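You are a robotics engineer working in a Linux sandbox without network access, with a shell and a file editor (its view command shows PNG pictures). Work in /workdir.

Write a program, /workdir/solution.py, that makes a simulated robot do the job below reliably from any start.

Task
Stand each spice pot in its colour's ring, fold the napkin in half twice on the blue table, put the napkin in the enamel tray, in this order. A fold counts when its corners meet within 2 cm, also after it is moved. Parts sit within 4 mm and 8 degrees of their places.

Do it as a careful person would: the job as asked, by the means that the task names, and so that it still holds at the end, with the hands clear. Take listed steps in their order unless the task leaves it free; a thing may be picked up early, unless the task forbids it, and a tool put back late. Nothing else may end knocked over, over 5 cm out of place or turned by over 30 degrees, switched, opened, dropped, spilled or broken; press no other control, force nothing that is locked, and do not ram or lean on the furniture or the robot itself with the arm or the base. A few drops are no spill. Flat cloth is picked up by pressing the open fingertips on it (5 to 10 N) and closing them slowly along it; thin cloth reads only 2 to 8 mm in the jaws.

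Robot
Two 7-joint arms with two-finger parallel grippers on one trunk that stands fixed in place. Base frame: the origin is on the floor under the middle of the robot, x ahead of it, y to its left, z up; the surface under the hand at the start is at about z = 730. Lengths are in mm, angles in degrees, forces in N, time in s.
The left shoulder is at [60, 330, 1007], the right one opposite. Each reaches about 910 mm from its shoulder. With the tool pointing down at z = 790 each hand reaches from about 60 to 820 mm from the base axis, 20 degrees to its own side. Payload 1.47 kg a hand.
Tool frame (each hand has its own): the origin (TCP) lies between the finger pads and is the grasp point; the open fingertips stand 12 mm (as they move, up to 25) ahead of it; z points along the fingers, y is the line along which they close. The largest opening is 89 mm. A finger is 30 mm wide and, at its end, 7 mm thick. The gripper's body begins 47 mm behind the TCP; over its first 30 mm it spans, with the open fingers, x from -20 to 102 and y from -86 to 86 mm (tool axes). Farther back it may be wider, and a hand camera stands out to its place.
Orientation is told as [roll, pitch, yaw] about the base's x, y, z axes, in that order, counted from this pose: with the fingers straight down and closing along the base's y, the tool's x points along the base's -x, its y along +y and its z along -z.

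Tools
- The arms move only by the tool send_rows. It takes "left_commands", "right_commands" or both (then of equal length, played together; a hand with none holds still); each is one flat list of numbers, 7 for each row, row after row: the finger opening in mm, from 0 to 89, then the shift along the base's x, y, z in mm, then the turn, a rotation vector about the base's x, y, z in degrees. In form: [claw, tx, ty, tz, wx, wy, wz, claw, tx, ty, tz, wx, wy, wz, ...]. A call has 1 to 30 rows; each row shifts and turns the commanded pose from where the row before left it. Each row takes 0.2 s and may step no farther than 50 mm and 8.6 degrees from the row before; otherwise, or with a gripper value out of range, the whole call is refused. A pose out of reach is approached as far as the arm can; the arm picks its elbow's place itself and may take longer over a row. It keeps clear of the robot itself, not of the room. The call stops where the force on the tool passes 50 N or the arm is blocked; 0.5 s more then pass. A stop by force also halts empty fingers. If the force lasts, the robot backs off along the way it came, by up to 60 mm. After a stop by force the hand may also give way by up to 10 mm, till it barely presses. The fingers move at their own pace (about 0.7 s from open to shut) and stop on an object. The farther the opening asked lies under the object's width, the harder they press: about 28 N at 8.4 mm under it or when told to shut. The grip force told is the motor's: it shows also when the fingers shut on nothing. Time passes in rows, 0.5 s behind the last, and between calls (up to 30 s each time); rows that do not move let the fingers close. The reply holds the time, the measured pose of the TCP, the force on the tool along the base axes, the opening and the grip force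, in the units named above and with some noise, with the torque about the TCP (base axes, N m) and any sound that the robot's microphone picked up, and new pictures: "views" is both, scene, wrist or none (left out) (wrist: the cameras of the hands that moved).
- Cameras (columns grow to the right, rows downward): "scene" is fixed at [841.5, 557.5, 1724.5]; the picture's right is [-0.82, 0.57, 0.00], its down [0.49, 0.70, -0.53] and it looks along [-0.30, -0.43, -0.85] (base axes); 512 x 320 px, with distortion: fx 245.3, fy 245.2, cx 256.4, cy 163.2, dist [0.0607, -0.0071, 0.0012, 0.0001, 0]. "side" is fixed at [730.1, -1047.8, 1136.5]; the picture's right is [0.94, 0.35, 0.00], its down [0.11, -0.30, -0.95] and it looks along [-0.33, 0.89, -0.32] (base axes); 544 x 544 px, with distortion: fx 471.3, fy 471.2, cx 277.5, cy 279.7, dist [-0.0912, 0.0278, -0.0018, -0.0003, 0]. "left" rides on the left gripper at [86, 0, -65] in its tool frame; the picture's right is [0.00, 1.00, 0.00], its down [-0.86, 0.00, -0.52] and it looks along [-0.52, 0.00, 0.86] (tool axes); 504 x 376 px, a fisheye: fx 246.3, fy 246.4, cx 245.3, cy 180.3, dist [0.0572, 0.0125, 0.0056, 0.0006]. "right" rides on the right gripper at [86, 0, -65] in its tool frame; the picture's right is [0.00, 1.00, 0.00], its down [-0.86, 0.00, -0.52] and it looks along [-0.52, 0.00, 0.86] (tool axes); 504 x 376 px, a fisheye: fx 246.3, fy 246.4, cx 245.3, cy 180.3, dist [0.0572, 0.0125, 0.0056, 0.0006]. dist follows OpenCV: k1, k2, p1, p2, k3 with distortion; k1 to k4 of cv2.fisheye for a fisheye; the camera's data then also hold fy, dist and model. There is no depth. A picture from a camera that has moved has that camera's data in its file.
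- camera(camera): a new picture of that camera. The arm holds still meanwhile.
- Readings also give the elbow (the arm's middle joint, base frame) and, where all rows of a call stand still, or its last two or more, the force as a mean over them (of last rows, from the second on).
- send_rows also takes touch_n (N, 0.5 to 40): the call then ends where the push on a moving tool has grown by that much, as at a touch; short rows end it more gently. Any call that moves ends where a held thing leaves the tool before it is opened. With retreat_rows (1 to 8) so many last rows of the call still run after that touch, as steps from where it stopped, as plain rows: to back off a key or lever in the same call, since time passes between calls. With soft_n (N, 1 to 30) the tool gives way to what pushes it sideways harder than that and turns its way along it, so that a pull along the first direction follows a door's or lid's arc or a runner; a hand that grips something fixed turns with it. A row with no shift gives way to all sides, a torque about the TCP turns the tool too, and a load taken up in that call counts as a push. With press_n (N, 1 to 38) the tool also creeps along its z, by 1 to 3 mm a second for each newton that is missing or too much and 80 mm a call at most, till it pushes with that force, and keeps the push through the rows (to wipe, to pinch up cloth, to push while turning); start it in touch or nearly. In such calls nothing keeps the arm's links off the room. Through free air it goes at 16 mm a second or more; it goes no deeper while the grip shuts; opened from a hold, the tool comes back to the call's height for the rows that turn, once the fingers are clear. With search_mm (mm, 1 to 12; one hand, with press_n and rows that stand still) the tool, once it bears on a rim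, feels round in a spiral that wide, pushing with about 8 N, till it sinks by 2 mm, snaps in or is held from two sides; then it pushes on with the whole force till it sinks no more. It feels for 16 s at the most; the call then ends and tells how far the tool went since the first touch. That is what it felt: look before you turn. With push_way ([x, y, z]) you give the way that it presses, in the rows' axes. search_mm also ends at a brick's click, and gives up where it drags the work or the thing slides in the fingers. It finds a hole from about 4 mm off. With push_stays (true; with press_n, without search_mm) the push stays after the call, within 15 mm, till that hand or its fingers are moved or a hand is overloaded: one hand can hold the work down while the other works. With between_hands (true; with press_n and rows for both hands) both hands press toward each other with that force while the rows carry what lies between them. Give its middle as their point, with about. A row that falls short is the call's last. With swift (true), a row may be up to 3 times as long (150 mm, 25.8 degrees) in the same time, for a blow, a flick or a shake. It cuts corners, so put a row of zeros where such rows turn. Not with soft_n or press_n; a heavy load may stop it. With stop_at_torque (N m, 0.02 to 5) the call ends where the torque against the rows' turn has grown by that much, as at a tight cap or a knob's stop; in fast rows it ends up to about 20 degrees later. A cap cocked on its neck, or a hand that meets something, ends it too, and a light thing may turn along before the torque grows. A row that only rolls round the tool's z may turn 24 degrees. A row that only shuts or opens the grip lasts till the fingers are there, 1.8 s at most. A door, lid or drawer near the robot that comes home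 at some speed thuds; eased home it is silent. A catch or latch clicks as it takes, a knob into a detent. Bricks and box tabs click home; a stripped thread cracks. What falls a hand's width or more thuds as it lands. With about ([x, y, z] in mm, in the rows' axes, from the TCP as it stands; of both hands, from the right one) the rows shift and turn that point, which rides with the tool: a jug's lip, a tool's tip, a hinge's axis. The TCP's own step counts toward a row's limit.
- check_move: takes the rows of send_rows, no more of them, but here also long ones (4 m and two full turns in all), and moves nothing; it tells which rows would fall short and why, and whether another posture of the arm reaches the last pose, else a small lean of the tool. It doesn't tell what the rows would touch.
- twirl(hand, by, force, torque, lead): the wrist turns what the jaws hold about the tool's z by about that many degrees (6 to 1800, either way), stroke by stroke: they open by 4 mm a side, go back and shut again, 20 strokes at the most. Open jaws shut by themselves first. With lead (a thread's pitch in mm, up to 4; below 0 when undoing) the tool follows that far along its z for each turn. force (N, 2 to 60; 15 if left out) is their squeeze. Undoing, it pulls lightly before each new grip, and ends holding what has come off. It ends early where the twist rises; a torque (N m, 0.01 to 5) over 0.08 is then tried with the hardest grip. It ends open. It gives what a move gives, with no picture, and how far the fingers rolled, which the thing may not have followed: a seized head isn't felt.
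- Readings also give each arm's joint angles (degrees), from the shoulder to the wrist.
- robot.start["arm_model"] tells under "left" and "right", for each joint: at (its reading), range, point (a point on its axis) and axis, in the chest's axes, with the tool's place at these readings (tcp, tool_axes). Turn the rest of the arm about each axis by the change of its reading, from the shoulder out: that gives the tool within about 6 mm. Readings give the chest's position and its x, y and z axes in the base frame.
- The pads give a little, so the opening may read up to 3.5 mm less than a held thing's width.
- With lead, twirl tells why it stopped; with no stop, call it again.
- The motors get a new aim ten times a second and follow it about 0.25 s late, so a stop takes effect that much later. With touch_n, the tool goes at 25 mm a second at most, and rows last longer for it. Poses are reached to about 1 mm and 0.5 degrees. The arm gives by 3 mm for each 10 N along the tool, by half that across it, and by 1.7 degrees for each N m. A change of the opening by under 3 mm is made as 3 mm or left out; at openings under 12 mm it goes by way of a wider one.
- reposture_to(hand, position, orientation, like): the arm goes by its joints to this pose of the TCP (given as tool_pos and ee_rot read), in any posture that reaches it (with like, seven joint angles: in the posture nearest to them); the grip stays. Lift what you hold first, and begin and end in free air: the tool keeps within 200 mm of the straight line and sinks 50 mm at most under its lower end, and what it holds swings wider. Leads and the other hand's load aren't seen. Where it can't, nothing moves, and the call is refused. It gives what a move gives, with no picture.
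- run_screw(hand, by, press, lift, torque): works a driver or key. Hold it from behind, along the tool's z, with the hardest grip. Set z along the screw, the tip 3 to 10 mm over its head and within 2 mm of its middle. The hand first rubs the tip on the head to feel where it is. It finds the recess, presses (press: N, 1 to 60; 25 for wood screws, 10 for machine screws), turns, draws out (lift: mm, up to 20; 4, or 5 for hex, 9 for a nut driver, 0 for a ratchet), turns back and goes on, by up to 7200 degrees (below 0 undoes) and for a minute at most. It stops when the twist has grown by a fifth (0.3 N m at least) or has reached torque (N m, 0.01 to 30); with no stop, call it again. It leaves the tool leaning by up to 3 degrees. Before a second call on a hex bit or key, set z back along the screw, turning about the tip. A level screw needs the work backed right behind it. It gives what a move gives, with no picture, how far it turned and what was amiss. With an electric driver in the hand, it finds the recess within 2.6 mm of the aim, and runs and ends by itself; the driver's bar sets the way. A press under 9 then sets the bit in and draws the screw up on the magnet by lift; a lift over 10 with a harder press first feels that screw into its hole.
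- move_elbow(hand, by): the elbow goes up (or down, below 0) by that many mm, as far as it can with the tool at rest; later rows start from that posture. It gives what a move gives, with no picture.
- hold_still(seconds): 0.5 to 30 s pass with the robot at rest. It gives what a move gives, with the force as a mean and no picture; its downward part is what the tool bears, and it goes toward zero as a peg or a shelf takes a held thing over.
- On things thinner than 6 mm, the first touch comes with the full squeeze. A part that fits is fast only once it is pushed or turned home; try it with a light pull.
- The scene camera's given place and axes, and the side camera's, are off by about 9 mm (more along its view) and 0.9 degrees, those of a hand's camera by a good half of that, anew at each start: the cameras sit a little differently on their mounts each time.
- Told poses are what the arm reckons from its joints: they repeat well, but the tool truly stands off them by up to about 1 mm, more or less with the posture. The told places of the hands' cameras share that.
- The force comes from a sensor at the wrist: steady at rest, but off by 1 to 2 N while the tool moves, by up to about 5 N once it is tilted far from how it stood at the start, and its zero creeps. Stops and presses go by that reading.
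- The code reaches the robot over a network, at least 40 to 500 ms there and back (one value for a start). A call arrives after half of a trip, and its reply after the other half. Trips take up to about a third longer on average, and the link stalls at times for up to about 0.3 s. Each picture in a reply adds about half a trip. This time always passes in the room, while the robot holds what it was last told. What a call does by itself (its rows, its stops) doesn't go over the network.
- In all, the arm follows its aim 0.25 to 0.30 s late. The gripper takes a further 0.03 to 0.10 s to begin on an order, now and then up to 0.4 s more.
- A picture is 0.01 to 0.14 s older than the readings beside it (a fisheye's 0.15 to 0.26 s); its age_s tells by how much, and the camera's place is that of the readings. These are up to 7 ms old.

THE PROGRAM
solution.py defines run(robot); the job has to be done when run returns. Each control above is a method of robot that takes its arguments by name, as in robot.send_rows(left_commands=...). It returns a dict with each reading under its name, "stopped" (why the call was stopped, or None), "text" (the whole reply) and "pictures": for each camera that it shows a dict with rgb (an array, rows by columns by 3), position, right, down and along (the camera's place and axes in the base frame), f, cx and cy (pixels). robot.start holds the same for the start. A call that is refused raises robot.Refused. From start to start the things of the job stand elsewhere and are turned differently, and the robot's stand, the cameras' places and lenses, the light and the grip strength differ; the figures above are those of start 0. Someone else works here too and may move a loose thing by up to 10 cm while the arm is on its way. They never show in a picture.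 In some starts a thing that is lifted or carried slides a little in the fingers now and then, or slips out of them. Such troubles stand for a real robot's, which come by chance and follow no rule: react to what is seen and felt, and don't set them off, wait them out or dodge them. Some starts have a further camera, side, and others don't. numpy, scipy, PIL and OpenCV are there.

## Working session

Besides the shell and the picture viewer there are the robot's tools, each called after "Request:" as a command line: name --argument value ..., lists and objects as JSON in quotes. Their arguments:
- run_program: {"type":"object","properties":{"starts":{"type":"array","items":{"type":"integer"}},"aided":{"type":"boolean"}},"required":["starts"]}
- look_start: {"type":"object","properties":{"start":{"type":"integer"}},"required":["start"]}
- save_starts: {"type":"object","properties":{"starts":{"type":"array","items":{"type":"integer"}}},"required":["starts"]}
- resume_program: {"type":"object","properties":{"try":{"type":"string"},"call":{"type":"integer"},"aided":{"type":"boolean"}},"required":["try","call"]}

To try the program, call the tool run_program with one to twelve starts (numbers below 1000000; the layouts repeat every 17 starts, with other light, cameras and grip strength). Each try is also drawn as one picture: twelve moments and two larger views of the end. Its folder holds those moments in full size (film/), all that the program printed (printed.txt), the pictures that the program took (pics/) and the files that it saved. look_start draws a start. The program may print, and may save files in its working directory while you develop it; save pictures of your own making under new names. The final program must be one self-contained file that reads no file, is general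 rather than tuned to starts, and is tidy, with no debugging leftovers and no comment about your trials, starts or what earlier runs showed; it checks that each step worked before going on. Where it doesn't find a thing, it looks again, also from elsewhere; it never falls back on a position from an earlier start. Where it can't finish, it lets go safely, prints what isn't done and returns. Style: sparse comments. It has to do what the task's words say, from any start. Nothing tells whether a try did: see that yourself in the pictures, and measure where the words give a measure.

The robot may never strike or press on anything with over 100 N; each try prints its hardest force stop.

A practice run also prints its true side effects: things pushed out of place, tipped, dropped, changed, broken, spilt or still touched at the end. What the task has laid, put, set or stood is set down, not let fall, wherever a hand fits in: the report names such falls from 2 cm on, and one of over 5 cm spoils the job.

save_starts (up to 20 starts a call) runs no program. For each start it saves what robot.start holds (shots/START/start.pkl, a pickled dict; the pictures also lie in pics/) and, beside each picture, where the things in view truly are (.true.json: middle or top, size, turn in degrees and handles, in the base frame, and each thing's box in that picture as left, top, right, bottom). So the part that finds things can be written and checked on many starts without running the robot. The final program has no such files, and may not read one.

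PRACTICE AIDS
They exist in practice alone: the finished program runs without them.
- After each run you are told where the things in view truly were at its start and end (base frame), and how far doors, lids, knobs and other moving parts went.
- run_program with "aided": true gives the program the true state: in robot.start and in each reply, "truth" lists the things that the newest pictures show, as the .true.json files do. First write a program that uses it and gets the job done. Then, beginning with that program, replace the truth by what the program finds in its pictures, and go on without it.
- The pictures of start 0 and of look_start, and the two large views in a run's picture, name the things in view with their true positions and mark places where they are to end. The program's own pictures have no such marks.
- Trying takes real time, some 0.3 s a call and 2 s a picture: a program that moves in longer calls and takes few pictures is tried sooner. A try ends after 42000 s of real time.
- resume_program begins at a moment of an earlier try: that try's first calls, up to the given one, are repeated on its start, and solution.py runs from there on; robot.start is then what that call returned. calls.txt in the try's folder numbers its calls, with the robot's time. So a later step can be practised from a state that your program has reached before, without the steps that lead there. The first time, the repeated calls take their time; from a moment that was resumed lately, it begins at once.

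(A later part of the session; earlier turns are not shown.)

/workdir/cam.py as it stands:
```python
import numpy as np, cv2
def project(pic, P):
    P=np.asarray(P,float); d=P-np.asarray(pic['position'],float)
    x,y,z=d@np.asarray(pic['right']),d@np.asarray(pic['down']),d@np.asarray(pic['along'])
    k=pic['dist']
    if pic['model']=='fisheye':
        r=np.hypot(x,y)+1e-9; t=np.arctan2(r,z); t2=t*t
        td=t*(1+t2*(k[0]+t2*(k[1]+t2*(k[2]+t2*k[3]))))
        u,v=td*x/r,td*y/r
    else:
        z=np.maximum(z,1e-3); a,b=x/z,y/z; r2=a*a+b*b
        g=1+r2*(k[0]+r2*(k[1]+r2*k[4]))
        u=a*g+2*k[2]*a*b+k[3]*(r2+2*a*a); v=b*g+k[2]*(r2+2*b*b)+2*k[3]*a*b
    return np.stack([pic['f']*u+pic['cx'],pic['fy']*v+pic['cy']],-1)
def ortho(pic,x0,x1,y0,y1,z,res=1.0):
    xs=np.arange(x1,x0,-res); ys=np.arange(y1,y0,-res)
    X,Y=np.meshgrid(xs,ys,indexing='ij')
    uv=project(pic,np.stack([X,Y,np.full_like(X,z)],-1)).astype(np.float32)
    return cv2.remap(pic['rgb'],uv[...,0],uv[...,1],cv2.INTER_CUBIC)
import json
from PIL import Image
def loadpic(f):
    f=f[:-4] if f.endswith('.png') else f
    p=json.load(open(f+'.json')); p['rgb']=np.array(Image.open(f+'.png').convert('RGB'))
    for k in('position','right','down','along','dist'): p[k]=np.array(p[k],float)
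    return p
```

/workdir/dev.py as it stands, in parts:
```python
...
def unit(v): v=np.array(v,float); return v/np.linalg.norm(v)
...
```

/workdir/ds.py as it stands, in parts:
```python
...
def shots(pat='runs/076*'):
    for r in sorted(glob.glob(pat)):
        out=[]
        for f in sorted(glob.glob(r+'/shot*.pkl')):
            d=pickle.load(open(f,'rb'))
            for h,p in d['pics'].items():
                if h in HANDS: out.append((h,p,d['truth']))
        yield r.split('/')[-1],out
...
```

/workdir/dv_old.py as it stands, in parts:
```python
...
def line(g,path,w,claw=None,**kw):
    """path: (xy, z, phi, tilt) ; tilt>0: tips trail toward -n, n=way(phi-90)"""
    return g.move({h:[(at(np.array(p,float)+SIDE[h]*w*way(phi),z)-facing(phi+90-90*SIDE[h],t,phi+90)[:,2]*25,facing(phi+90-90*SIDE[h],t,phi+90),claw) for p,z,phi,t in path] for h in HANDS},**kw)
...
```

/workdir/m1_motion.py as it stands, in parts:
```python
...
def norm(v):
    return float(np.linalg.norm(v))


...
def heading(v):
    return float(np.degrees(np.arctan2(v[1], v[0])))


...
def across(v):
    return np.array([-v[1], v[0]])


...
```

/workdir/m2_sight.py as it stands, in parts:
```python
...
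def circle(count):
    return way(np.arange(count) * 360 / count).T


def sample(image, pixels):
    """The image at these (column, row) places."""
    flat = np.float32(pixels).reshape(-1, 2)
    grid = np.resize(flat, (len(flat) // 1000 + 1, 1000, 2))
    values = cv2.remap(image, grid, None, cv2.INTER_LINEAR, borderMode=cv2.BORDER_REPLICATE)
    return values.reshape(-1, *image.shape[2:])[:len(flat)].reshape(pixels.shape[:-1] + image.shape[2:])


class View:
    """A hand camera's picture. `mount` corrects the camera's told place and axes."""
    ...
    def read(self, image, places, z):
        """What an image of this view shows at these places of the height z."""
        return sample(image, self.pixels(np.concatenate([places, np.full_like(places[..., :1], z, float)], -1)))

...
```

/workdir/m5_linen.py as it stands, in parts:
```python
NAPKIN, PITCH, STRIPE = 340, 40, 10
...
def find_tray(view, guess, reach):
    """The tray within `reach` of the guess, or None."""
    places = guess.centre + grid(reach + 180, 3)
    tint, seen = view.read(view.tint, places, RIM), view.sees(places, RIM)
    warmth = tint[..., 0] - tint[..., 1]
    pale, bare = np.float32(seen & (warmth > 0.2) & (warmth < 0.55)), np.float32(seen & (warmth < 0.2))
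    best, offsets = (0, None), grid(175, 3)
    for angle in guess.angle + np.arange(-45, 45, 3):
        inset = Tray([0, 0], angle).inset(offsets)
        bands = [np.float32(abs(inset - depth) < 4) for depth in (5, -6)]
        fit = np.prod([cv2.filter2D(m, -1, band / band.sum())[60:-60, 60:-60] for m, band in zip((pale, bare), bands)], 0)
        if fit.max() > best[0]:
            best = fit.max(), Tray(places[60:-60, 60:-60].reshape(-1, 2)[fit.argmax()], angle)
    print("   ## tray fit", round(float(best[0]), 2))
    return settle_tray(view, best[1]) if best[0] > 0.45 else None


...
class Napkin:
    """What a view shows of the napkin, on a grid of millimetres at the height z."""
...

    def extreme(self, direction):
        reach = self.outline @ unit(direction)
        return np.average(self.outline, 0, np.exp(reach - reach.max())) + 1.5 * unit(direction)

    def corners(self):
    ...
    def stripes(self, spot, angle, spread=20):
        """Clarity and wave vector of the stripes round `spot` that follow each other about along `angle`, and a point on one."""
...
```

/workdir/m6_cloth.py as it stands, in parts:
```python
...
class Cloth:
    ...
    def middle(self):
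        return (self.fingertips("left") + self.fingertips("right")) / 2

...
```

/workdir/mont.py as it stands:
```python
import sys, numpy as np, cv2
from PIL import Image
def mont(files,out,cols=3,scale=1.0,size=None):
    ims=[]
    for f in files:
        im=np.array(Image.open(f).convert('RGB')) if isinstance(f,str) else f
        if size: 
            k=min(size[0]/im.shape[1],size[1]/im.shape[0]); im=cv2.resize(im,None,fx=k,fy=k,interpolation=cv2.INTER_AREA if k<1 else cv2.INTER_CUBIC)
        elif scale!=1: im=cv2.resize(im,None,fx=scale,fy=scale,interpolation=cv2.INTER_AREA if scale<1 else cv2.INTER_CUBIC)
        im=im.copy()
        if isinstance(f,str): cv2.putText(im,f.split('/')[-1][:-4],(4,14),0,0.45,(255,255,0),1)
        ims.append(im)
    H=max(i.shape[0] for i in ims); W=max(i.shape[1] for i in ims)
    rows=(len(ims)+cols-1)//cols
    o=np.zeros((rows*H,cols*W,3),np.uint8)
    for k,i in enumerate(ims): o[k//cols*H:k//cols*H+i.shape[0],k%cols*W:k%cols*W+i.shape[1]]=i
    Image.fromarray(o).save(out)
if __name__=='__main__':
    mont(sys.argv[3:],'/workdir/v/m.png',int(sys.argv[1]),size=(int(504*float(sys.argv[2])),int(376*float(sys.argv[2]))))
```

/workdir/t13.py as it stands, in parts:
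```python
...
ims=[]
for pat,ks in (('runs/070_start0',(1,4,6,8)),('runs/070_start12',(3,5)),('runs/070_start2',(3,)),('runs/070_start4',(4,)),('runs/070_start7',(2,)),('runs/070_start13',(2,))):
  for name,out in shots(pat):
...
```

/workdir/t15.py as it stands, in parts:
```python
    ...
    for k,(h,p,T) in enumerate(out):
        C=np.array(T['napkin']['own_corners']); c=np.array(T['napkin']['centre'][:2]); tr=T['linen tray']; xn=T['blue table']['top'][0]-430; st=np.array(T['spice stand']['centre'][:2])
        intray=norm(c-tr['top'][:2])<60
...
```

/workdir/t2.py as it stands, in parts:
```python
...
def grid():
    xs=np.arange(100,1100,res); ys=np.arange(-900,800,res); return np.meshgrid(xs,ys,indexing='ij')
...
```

View /workdir/v/m.png

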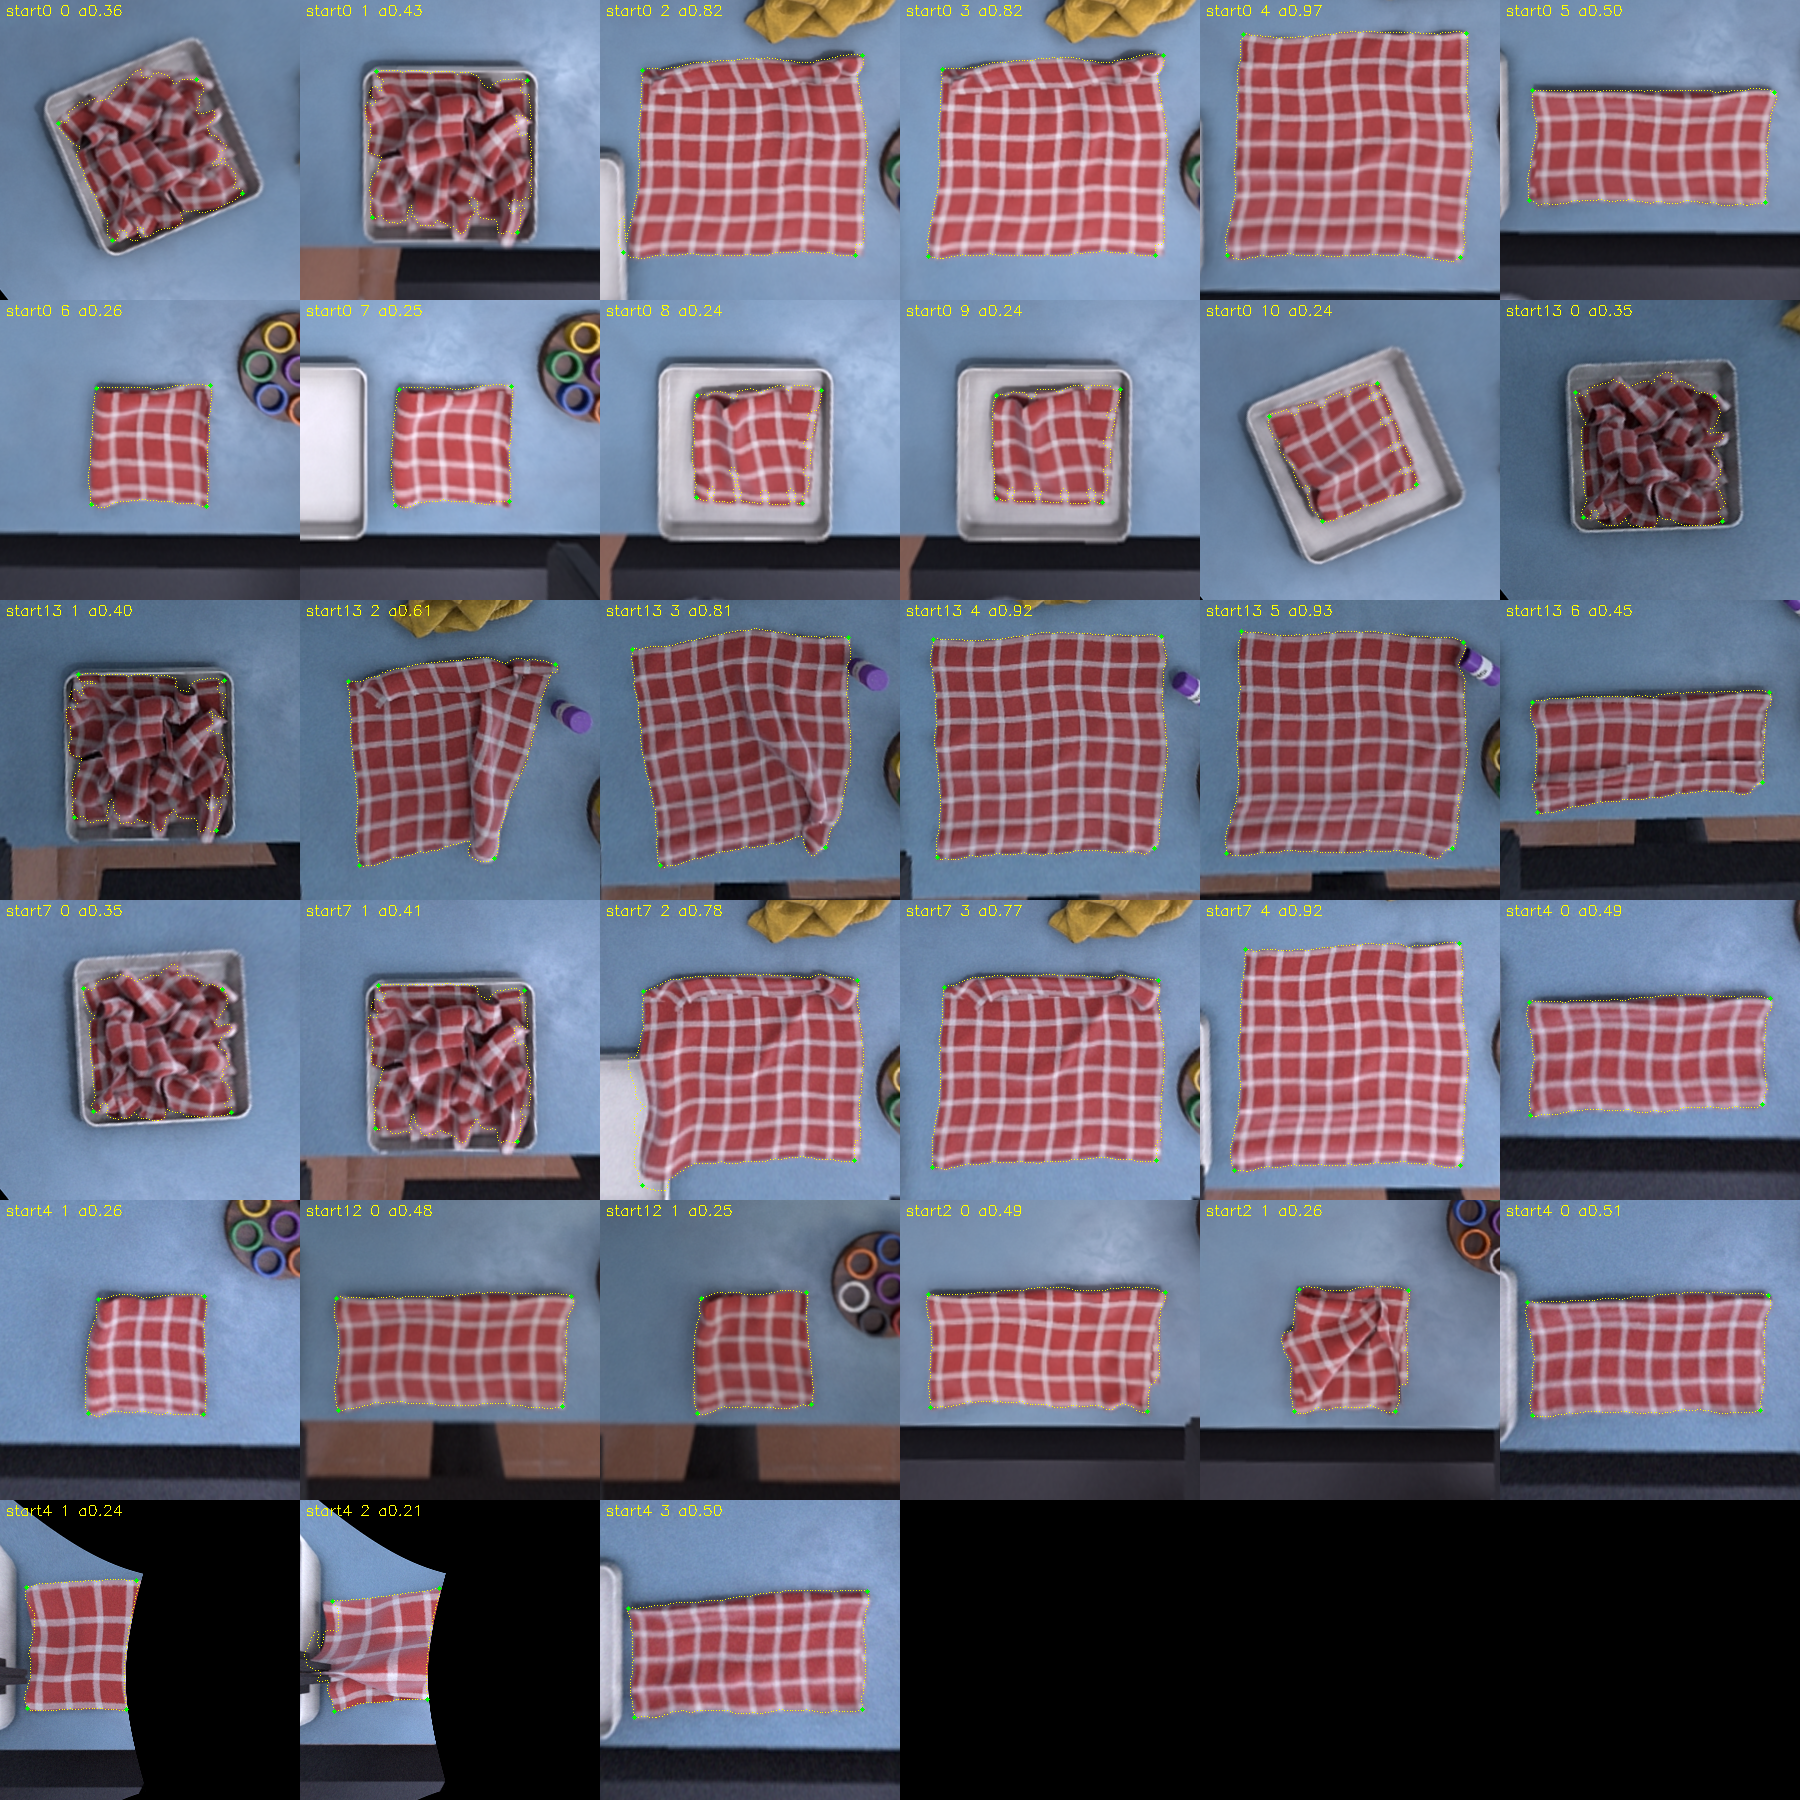

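```bash
cd /workdir && python3 - <<'E'
s=open('m5_linen.py').read()
s=s.replace("""    pale, bare = np.float32(seen & (warmth > 0.2) & (warmth < 0.55)), np.float32(seen & (warmth < 0.2))
""","""    pale, bare = (np.float32(np.where(seen, m, 0.5)) for m in ((warmth > 0.2) & (warmth < 0.55), warmth < 0.2))
""")
s=s.replace('''    def extreme(self, direction):
        reach = self.outline @ unit(direction)
        return np.average(self.outline, 0, np.exp(reach - reach.max())) + 1.5 * unit(direction)
''','''    def covers(self, places):
        return sample(np.float32(self.mask), (places - self.places[0, 0])[..., ::-1])

    def extreme(self, direction):
        reach = self.outline @ unit(direction)
        return np.average(self.outline, 0, np.exp(reach - reach.max())) + 2.5 * unit(direction)
''')
s+='''
    def flat(self):
        corners = self.corners()
        return self.area > 0.92 and np.linalg.norm(corners - np.roll(corners, 1, 0), axis=1).min() > NAPKIN - 28

    def points(self):
        """The outline's sharp points, each with how much it looks like one of the napkin's own corners."""
        found, patch = [], grid(40, 4).reshape(-1, 2)
        patch = patch[np.linalg.norm(patch, axis=1) < 42]
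        tips = [self.extreme(d) for d in circle(36)]
        for point in sorted(tips, key=lambda p: self.covers(p + patch).mean()):
            if all(norm(point - other) > 60 for _, other in found):
                cloth = self.covers(point + patch)
                inward = unit(cloth @ patch)
                sides = [self.stripes(point + 45 * inward, heading(inward) + a, 30) for a in (-45, 45)]
                wedge = np.all([patch @ wave > 0 for _, wave, _ in sides], 0)
                overlap = (wedge * cloth).sum() / np.maximum(wedge, cloth).sum()
                found.append((overlap * min(sides[0][0], sides[1][0], 0.38) / 0.38, point))
        return found

    def hold(self, corner, inward):
        """The place and closing direction nearest to a corner at which both fingers stand on the cloth."""
        spots, choices = corner + grid(66, 2).reshape(-1, 2), []
        for twist in (0, -12, 12, -25, 25, -40, 40):
            closing = way(heading(inward) + twist)
            fingers = [[side * depth * closing + w * across(closing) for depth in (23, 31) for w in (-10, 0, 10)] for side in (-1, 1)]
            cover = self.covers(spots[:, None] + np.reshape(fingers, (-1, 2))).mean(1)
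            cost = np.linalg.norm(spots - corner, axis=1) + abs(twist) / 4 + 150 * (1 - cover)
            choices.append((cost.min(), spots[cost.argmin()], closing))
        return min(choices, key=lambda choice: choice[0])[1:]
'''
open('m5_linen.py','w').write(s)
E
cat > t16.py <<'E'
from ds import *
from cam import ortho
ims=[]; half=220; px=360
for pat,ks in (('runs/070_start0',(2,4,5,6)),('runs/070_start13',(2,3,6)),('runs/070_start7',(3,)),('runs/073*',(1,)),('runs/070_start12',(2,)),('runs/069_start9',(2,3)),('runs/070_start2',(2,)),('runs/070_start4',(3,5))):
  for name,out in shots(pat):
    for k in ks:
        h,p,T=out[k]
        C=np.array(T['napkin']['own_corners']); c=np.array(T['napkin']['centre'][:2]); tr=T['linen tray']; xn=T['blue table']['top'][0]-430; st=np.array(T['spice stand']['centre'][:2])
        v=View(p,np.zeros(6),88); t0=time.time()
        N=Napkin(v,c,260,lambda P:(P[...,0]>xn+6)&(np.linalg.norm(P-st,axis=-1)>85)); K=N.corners()
        im=ortho(p,c[0]-half,c[0]+half,c[1]-half,c[1]+half,732,2*half/px).copy()
        U=lambda q:(int((c[1]+half-q[1])*px/2/half),int((c[0]+half-q[0])*px/2/half))
        for q,pt in N.points():
            cv2.circle(im,U(pt),2,(0,255,0),-1); cv2.putText(im,f'{q:.2f}',U(pt),0,0.45,(255,255,0),1)
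            s,d=N.hold(pt,np.array([np.sign(N.middle[0]-pt[0]),0]))
            for sg in(-1,1): cv2.line(im,U(s+sg*26*d-15*across(d)),U(s+sg*26*d+15*across(d)),(0,0,0),3)
        cv2.putText(im,f'{name[4:]} {k} a{N.area:.2f} {N.flat()}',(5,15),0,0.5,(255,255,0),1); ims.append(im)
print(time.time()-t0)
mont(ims,'v/m.png',5)
E
python3 t16.py
```

```text
0.47484397888183594
```

View /workdir/v/m.png

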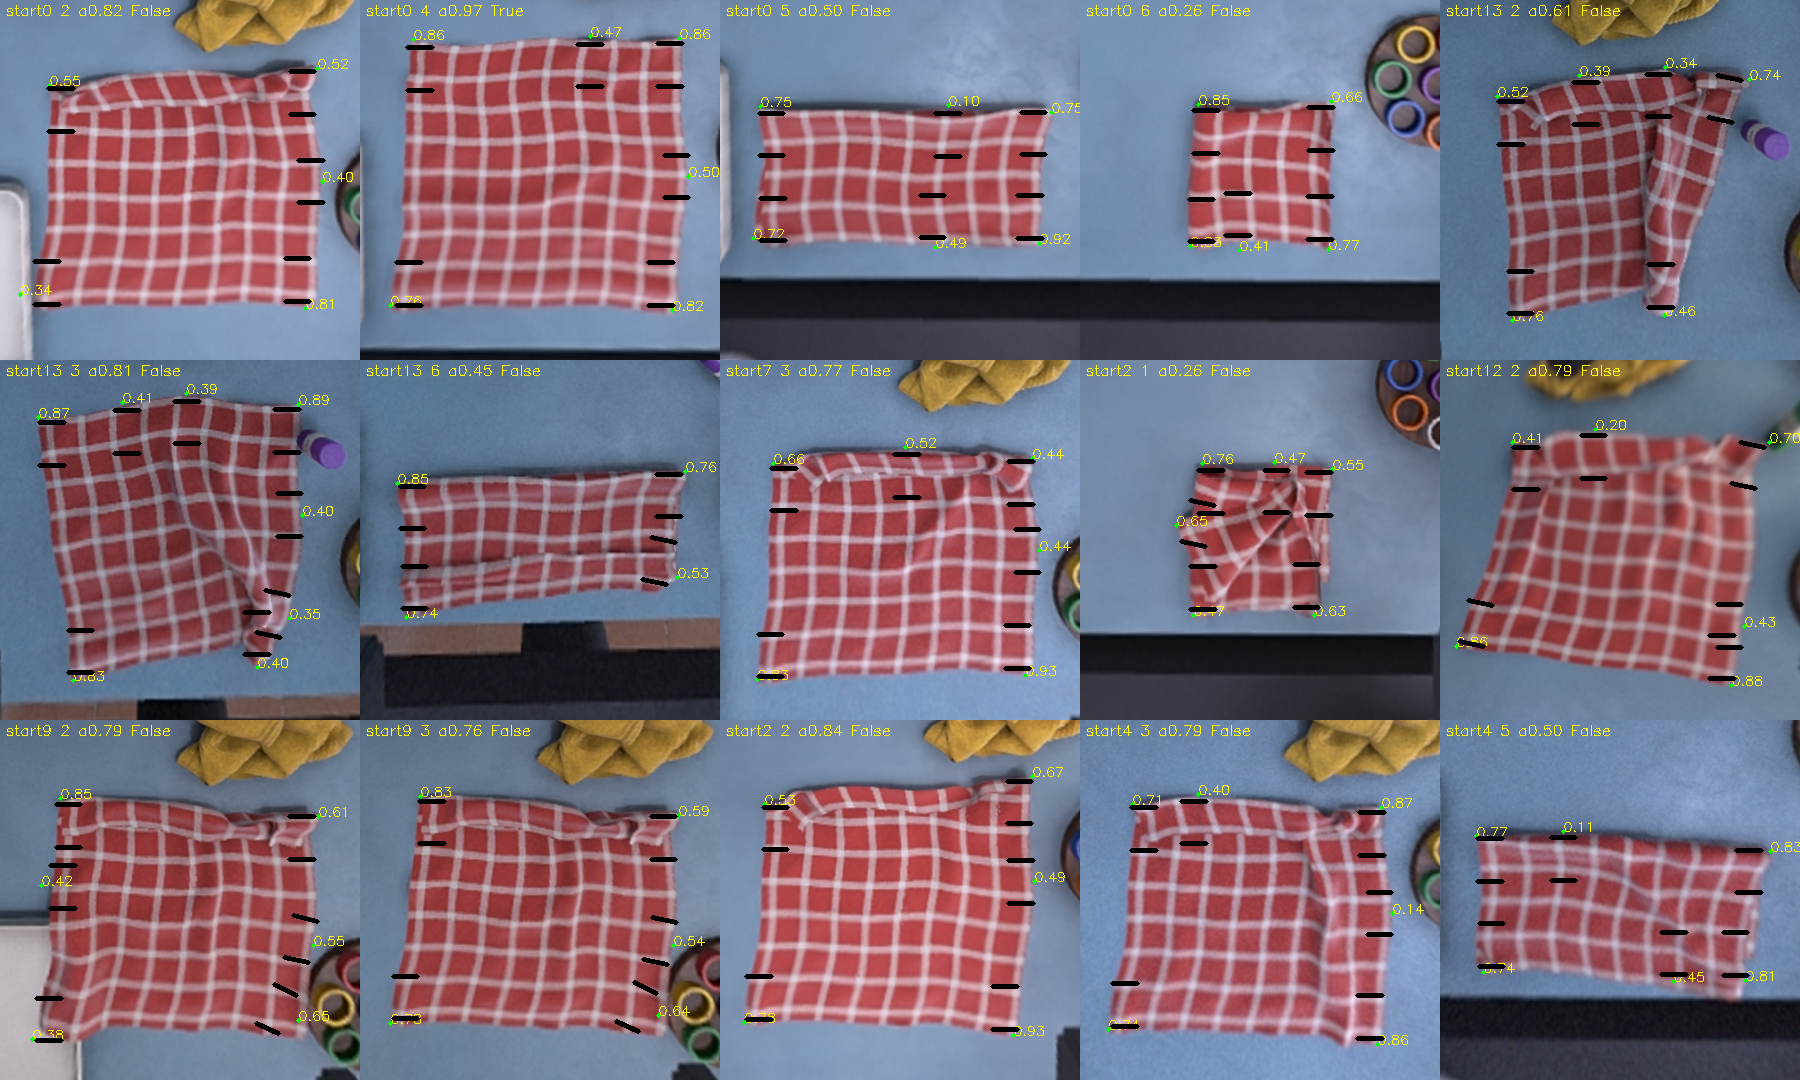

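```bash
cd /workdir; ls; wc -l m[0-9]_*.py; cat m1_motion.py
```

```text
__pycache__
cam.py
crop.py
dev.py
ds.py
dump.py
dump2.py
dv.py
dv_old.py
exp1.py
full_aided.py
kin.py
last.sh
lat.py
m1_motion.py
m1_old.bak
m2_sight.py
m3_pots.py
m4_spices.py
m5_linen.py
m6_cloth.py
map.py
mont.py
o.sh
oo.sh
orth.py
pics
pl.sh
pots_driver.py
q.txt
runs
shots
show.sh
solution.py
spy.py
start0
t1.py
t10.py
t11.py
t12.py
t13.py
t14.py
t15.py
t16.py
t2.py
t3.py
t4.py
t5.py
t6.py
t7.py
t8.py
t9.py
truth.py
v
v.sh
vv.py
wr.py
wx.py
zoom.py
  219 m1_motion.py
  143 m2_sight.py
  176 m3_pots.py
  315 m4_spices.py
  134 m5_linen.py
  204 m6_cloth.py
 1191 total
import numpy as np
import cv2
from scipy import ndimage as ndi
from scipy.optimize import least_squares, linear_sum_assignment
from scipy.spatial.transform import Rotation

HANDS = ("left", "right")
SIDE = {"left": 1, "right": -1}
DOWN = np.diag([-1.0, 1.0, -1.0])
UP = np.array([0.0, 0.0, 1.0])
STILL = [0] * 6
OPEN = 88
TABLE = 730
HIGH = TABLE + 160


class Trouble(Exception):
    pass


def norm(v):
    return float(np.linalg.norm(v))


def unit(v):
    return np.asarray(v, float) / (norm(v) + 1e-9)


def heading(v):
    return float(np.degrees(np.arctan2(v[1], v[0])))


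def way(angle):
    return np.array([np.cos(np.radians(angle)), np.sin(np.radians(angle))])


def across(v):
    return np.array([-v[1], v[0]])


def wrap(angle, period=360):
    return (angle + period / 2) % period - period / 2


def at(xy, z):
    return np.array([xy[0], xy[1], z], float)


def turn(vector):
    return Rotation.from_rotvec(vector, degrees=True).as_matrix()


def facing(angle, lean=0.0, toward=None):
    """Tool pointing down, its camera on the side `angle`, its fingertips leaning out `toward`."""
    toward = angle if toward is None else toward
    return turn(-lean * at(across(way(toward)), 0)) @ turn((angle + 180) * UP) @ DOWN


def reach_of_tips(opening):
    return float(np.interp(opening, [0, 20, 40, 60, 75, 89], [25, 26, 24.8, 21.7, 17.6, 12.5]))


def tips(xy, z, angle, opening=0, lean=0.0, toward=None):
    """Place, axes and opening of a hand whose fingertips stand at xy, z."""
    R = facing(angle, lean, toward)
    return at(xy, z) - R[:, 2] * reach_of_tips(opening), R, opening


def need(done, what):
    if not done:
        raise Trouble(what)


class Arm:
    def __init__(self, model, start):
        axes, chest = np.array(start["chest axes"], float), np.array(start["chest position"], float)
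        self.zero, self.range = np.array(model["at"], float), np.array(model["range"], float)
        self.points = np.array(model["point"]) @ axes + chest
        self.axes = np.array([unit(a) for a in np.array(model["axis"]) @ axes])
        self.tcp = np.array(model["tcp"]) @ axes + chest
        self.tool = (np.array(model["tool_axes"]) @ axes).T
        self.shoulder = self.points[1]

    def forward(self, q):
        R, t, points, axes = np.eye(3), np.zeros(3), [], []
        for point, axis, angle in zip(self.points, self.axes, q - self.zero):
            points.append(R @ point + t)
            axes.append(R @ axis)
            Q = cv2.Rodrigues(axes[-1] * np.radians(angle))[0]
            R, t = Q @ R, Q @ (t - points[-1]) + points[-1]
        return R @ self.tcp + t, R @ self.tool, np.array(points), np.array(axes)

    def posture(self, p, R, wrist=25, elbow=0):
        """Joint angles for this pose, or None: the last joint near `wrist`, the elbow `elbow` mm out to the left."""
        out = p - self.shoulder
        side = at(across(unit(out[:2])), 0)
        q = np.array([heading(out) * np.sign(self.axes[0, 2]), 10, 0, 100, 0, 70, 0.0])
        if elbow:
            q[:3] += [-60, 25, 60]
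        _, now, _, axes = self.forward(q)
        q[6] = Rotation.from_matrix(R @ now.T).as_rotvec(degrees=True) @ axes[6]
        for _ in range(40):
            x, now, points, axes = self.forward(q)
            if elbow:
                off, slope = elbow - (points[3] - self.shoulder) @ side, np.cross(axes[:3], points[3] - points[:3]) @ side
            else:
                off, slope = -200 * np.radians(q[2]), [0, 0, 200]
            error = np.r_[p - x, 200 * Rotation.from_matrix(R @ now.T).as_rotvec(), off]
            if norm(error) < 1:
                q[6] = wrap(q[6] - wrist) + wrist
                return q
            J = np.vstack([np.cross(axes, x - points).T, 200 * axes.T, np.r_[slope, 0, 0, 0, 0]])
            dq = np.degrees(J.T @ np.linalg.solve(J @ J.T + 200 * np.eye(7), error))
            q += dq * min(1, 20 / np.abs(dq).max())
            q[:6] = np.clip(q[:6], self.range[:6, 0] + 3, self.range[:6, 1] - 3)
            q[3] = max(q[3], 28)
        return None

    def reaches(self, p, R):
        q = self.posture(p, R, wrist=0)
        return q is not None and abs(q[6]) < 165


class Rig:
    def __init__(self, robot):
        self.robot, self.state = robot, robot.start
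        self.arm = {h: Arm(robot.start["arm_model"][h], robot.start) for h in HANDS}
        self.claw = {h: OPEN if self.gap(h) > 80 else self.gap(h) * (self.gap(h) > 15) for h in HANDS}

    def place(self, hand):
        return np.array(self.state[hand + "_tool_pos"], float)

    def axes(self, hand):
        return Rotation.from_euler("xyz", self.state[hand + "_ee_rot"], degrees=True).as_matrix() @ DOWN

    def gap(self, hand):
        return self.state[hand + "_finger_gap"]

    def force(self, hand):
        return np.array(self.state[hand + "_contact_force"], float)

    def joints(self, hand):
        return np.array(self.state[hand + "_joint angles"], float)

    def rows(self, rows, **options):
        """Plays rows; tells whether they all ran."""
        for hand, table in rows.items():
            table = np.array(table, float).reshape(-1, 7)
            self.claw[hand] = table[-1, 0]
            options[hand + "_commands"] = table.ravel().tolist()
        self.state = self.robot.send_rows(**options)
        return not self.state["stopped"] and "out of reach" not in self.state["text"]

    def move(self, paths, step=45, **options):
        """Each hand runs through its list of (place, axes, opening); what is left out stays."""
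        now = {h: (self.place(h), self.axes(h), self.claw[h]) for h in paths}
        rows = {h: [] for h in paths}
        for goals in zip(*paths.values()):
            legs = {}
            for hand, goal in zip(paths, goals):
                goal = [a if b is None else b for a, b in zip(now[hand], [*goal, None, None])]
                spin = Rotation.from_matrix(goal[1] @ now[hand][1].T).as_rotvec(degrees=True)
                legs[hand] = np.r_[np.asarray(goal[0], float) - now[hand][0], spin]
                now[hand] = goal
            n = int(np.ceil(max(max(norm(d[:3]) / step, norm(d[3:]) / 8, 1) for d in legs.values())))
            for hand, leg in legs.items():
                rows[hand] += [[now[hand][2], *(leg / n)]] * n
        count = len(next(iter(rows.values())))
        return all(self.rows({h: r[k:k + 30] for h, r in rows.items()}, **options) for k in range(0, count, 30))

    def go(self, hand, place=None, axes=None, opening=None, **options):
        return self.move({hand: [(place, axes, opening)]}, **options)

    def grip(self, hands, opening, **options):
        return self.rows({h: [[opening, 0, 0, 0, 0, 0, 0]] * 2 for h in hands}, **options)

    def swing(self, hand, place, axes, **manner):
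        """Through free air to a pose, with the elbow up and the wrist unwound."""
        place = np.asarray(place, float)
        q = self.arm[hand].posture(place, axes, **manner)
        if q is None:
            return False
        q[6] = np.clip(q[6], -172, 172)
        rot = Rotation.from_matrix(axes @ DOWN).as_euler("xyz", degrees=True)
        try:
            self.state = self.robot.reposture_to(
                hand=hand, position=place.tolist(), orientation=rot.tolist(), like=q.tolist())
        except self.robot.Refused:
            return False
        return not self.state["stopped"] and norm(self.place(hand) - place) < 8

    def fly(self, hand, place, axes):
        """Up, over and down to a pose."""
        self.rise([hand], HIGH)
        return self.swing(hand, at(place, max(place[2], HIGH)), axes) and (place[2] >= HIGH or self.go(hand, place))

    def flies(self, hand, place, axes):
        return all(self.arm[hand].reaches(at(place, z), axes) for z in {max(place[2], HIGH), place[2]})

    def bearing(self, hand, xy):
        return heading(xy[:2] - self.arm[hand].shoulder[:2])

    def reaching(self, hand, xy, z, angle, opening=0):
        """Like tips, but leaning where the upright tool would be too far from the shoulder or too near."""
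        out = xy - self.arm[hand].shoulder[:2]
        upright = np.clip(norm(out), 190, np.interp(z, [735, 875, 1035, 1100], [705, 690, 640, 605]))
        return tips(xy, z, angle, opening, np.clip((norm(out) - upright) / 3.3, -20, 40), heading(out))

    def rise(self, hands, z=880):
        low = [h for h in hands if self.place(h)[2] < z - 5]
        return not low or self.move({h: [(at(self.place(h), z),)] for h in low})

    def rest(self, hand):
        """Out of the other hand's way."""
        goal = np.array([330, SIDE[hand] * 400, 1000.0])
        if norm(self.place(hand) - goal) > 30:
            self.rise([hand])
            if not self.swing(hand, goal, facing(SIDE[hand] * 90)):
                self.go(hand, goal)
```

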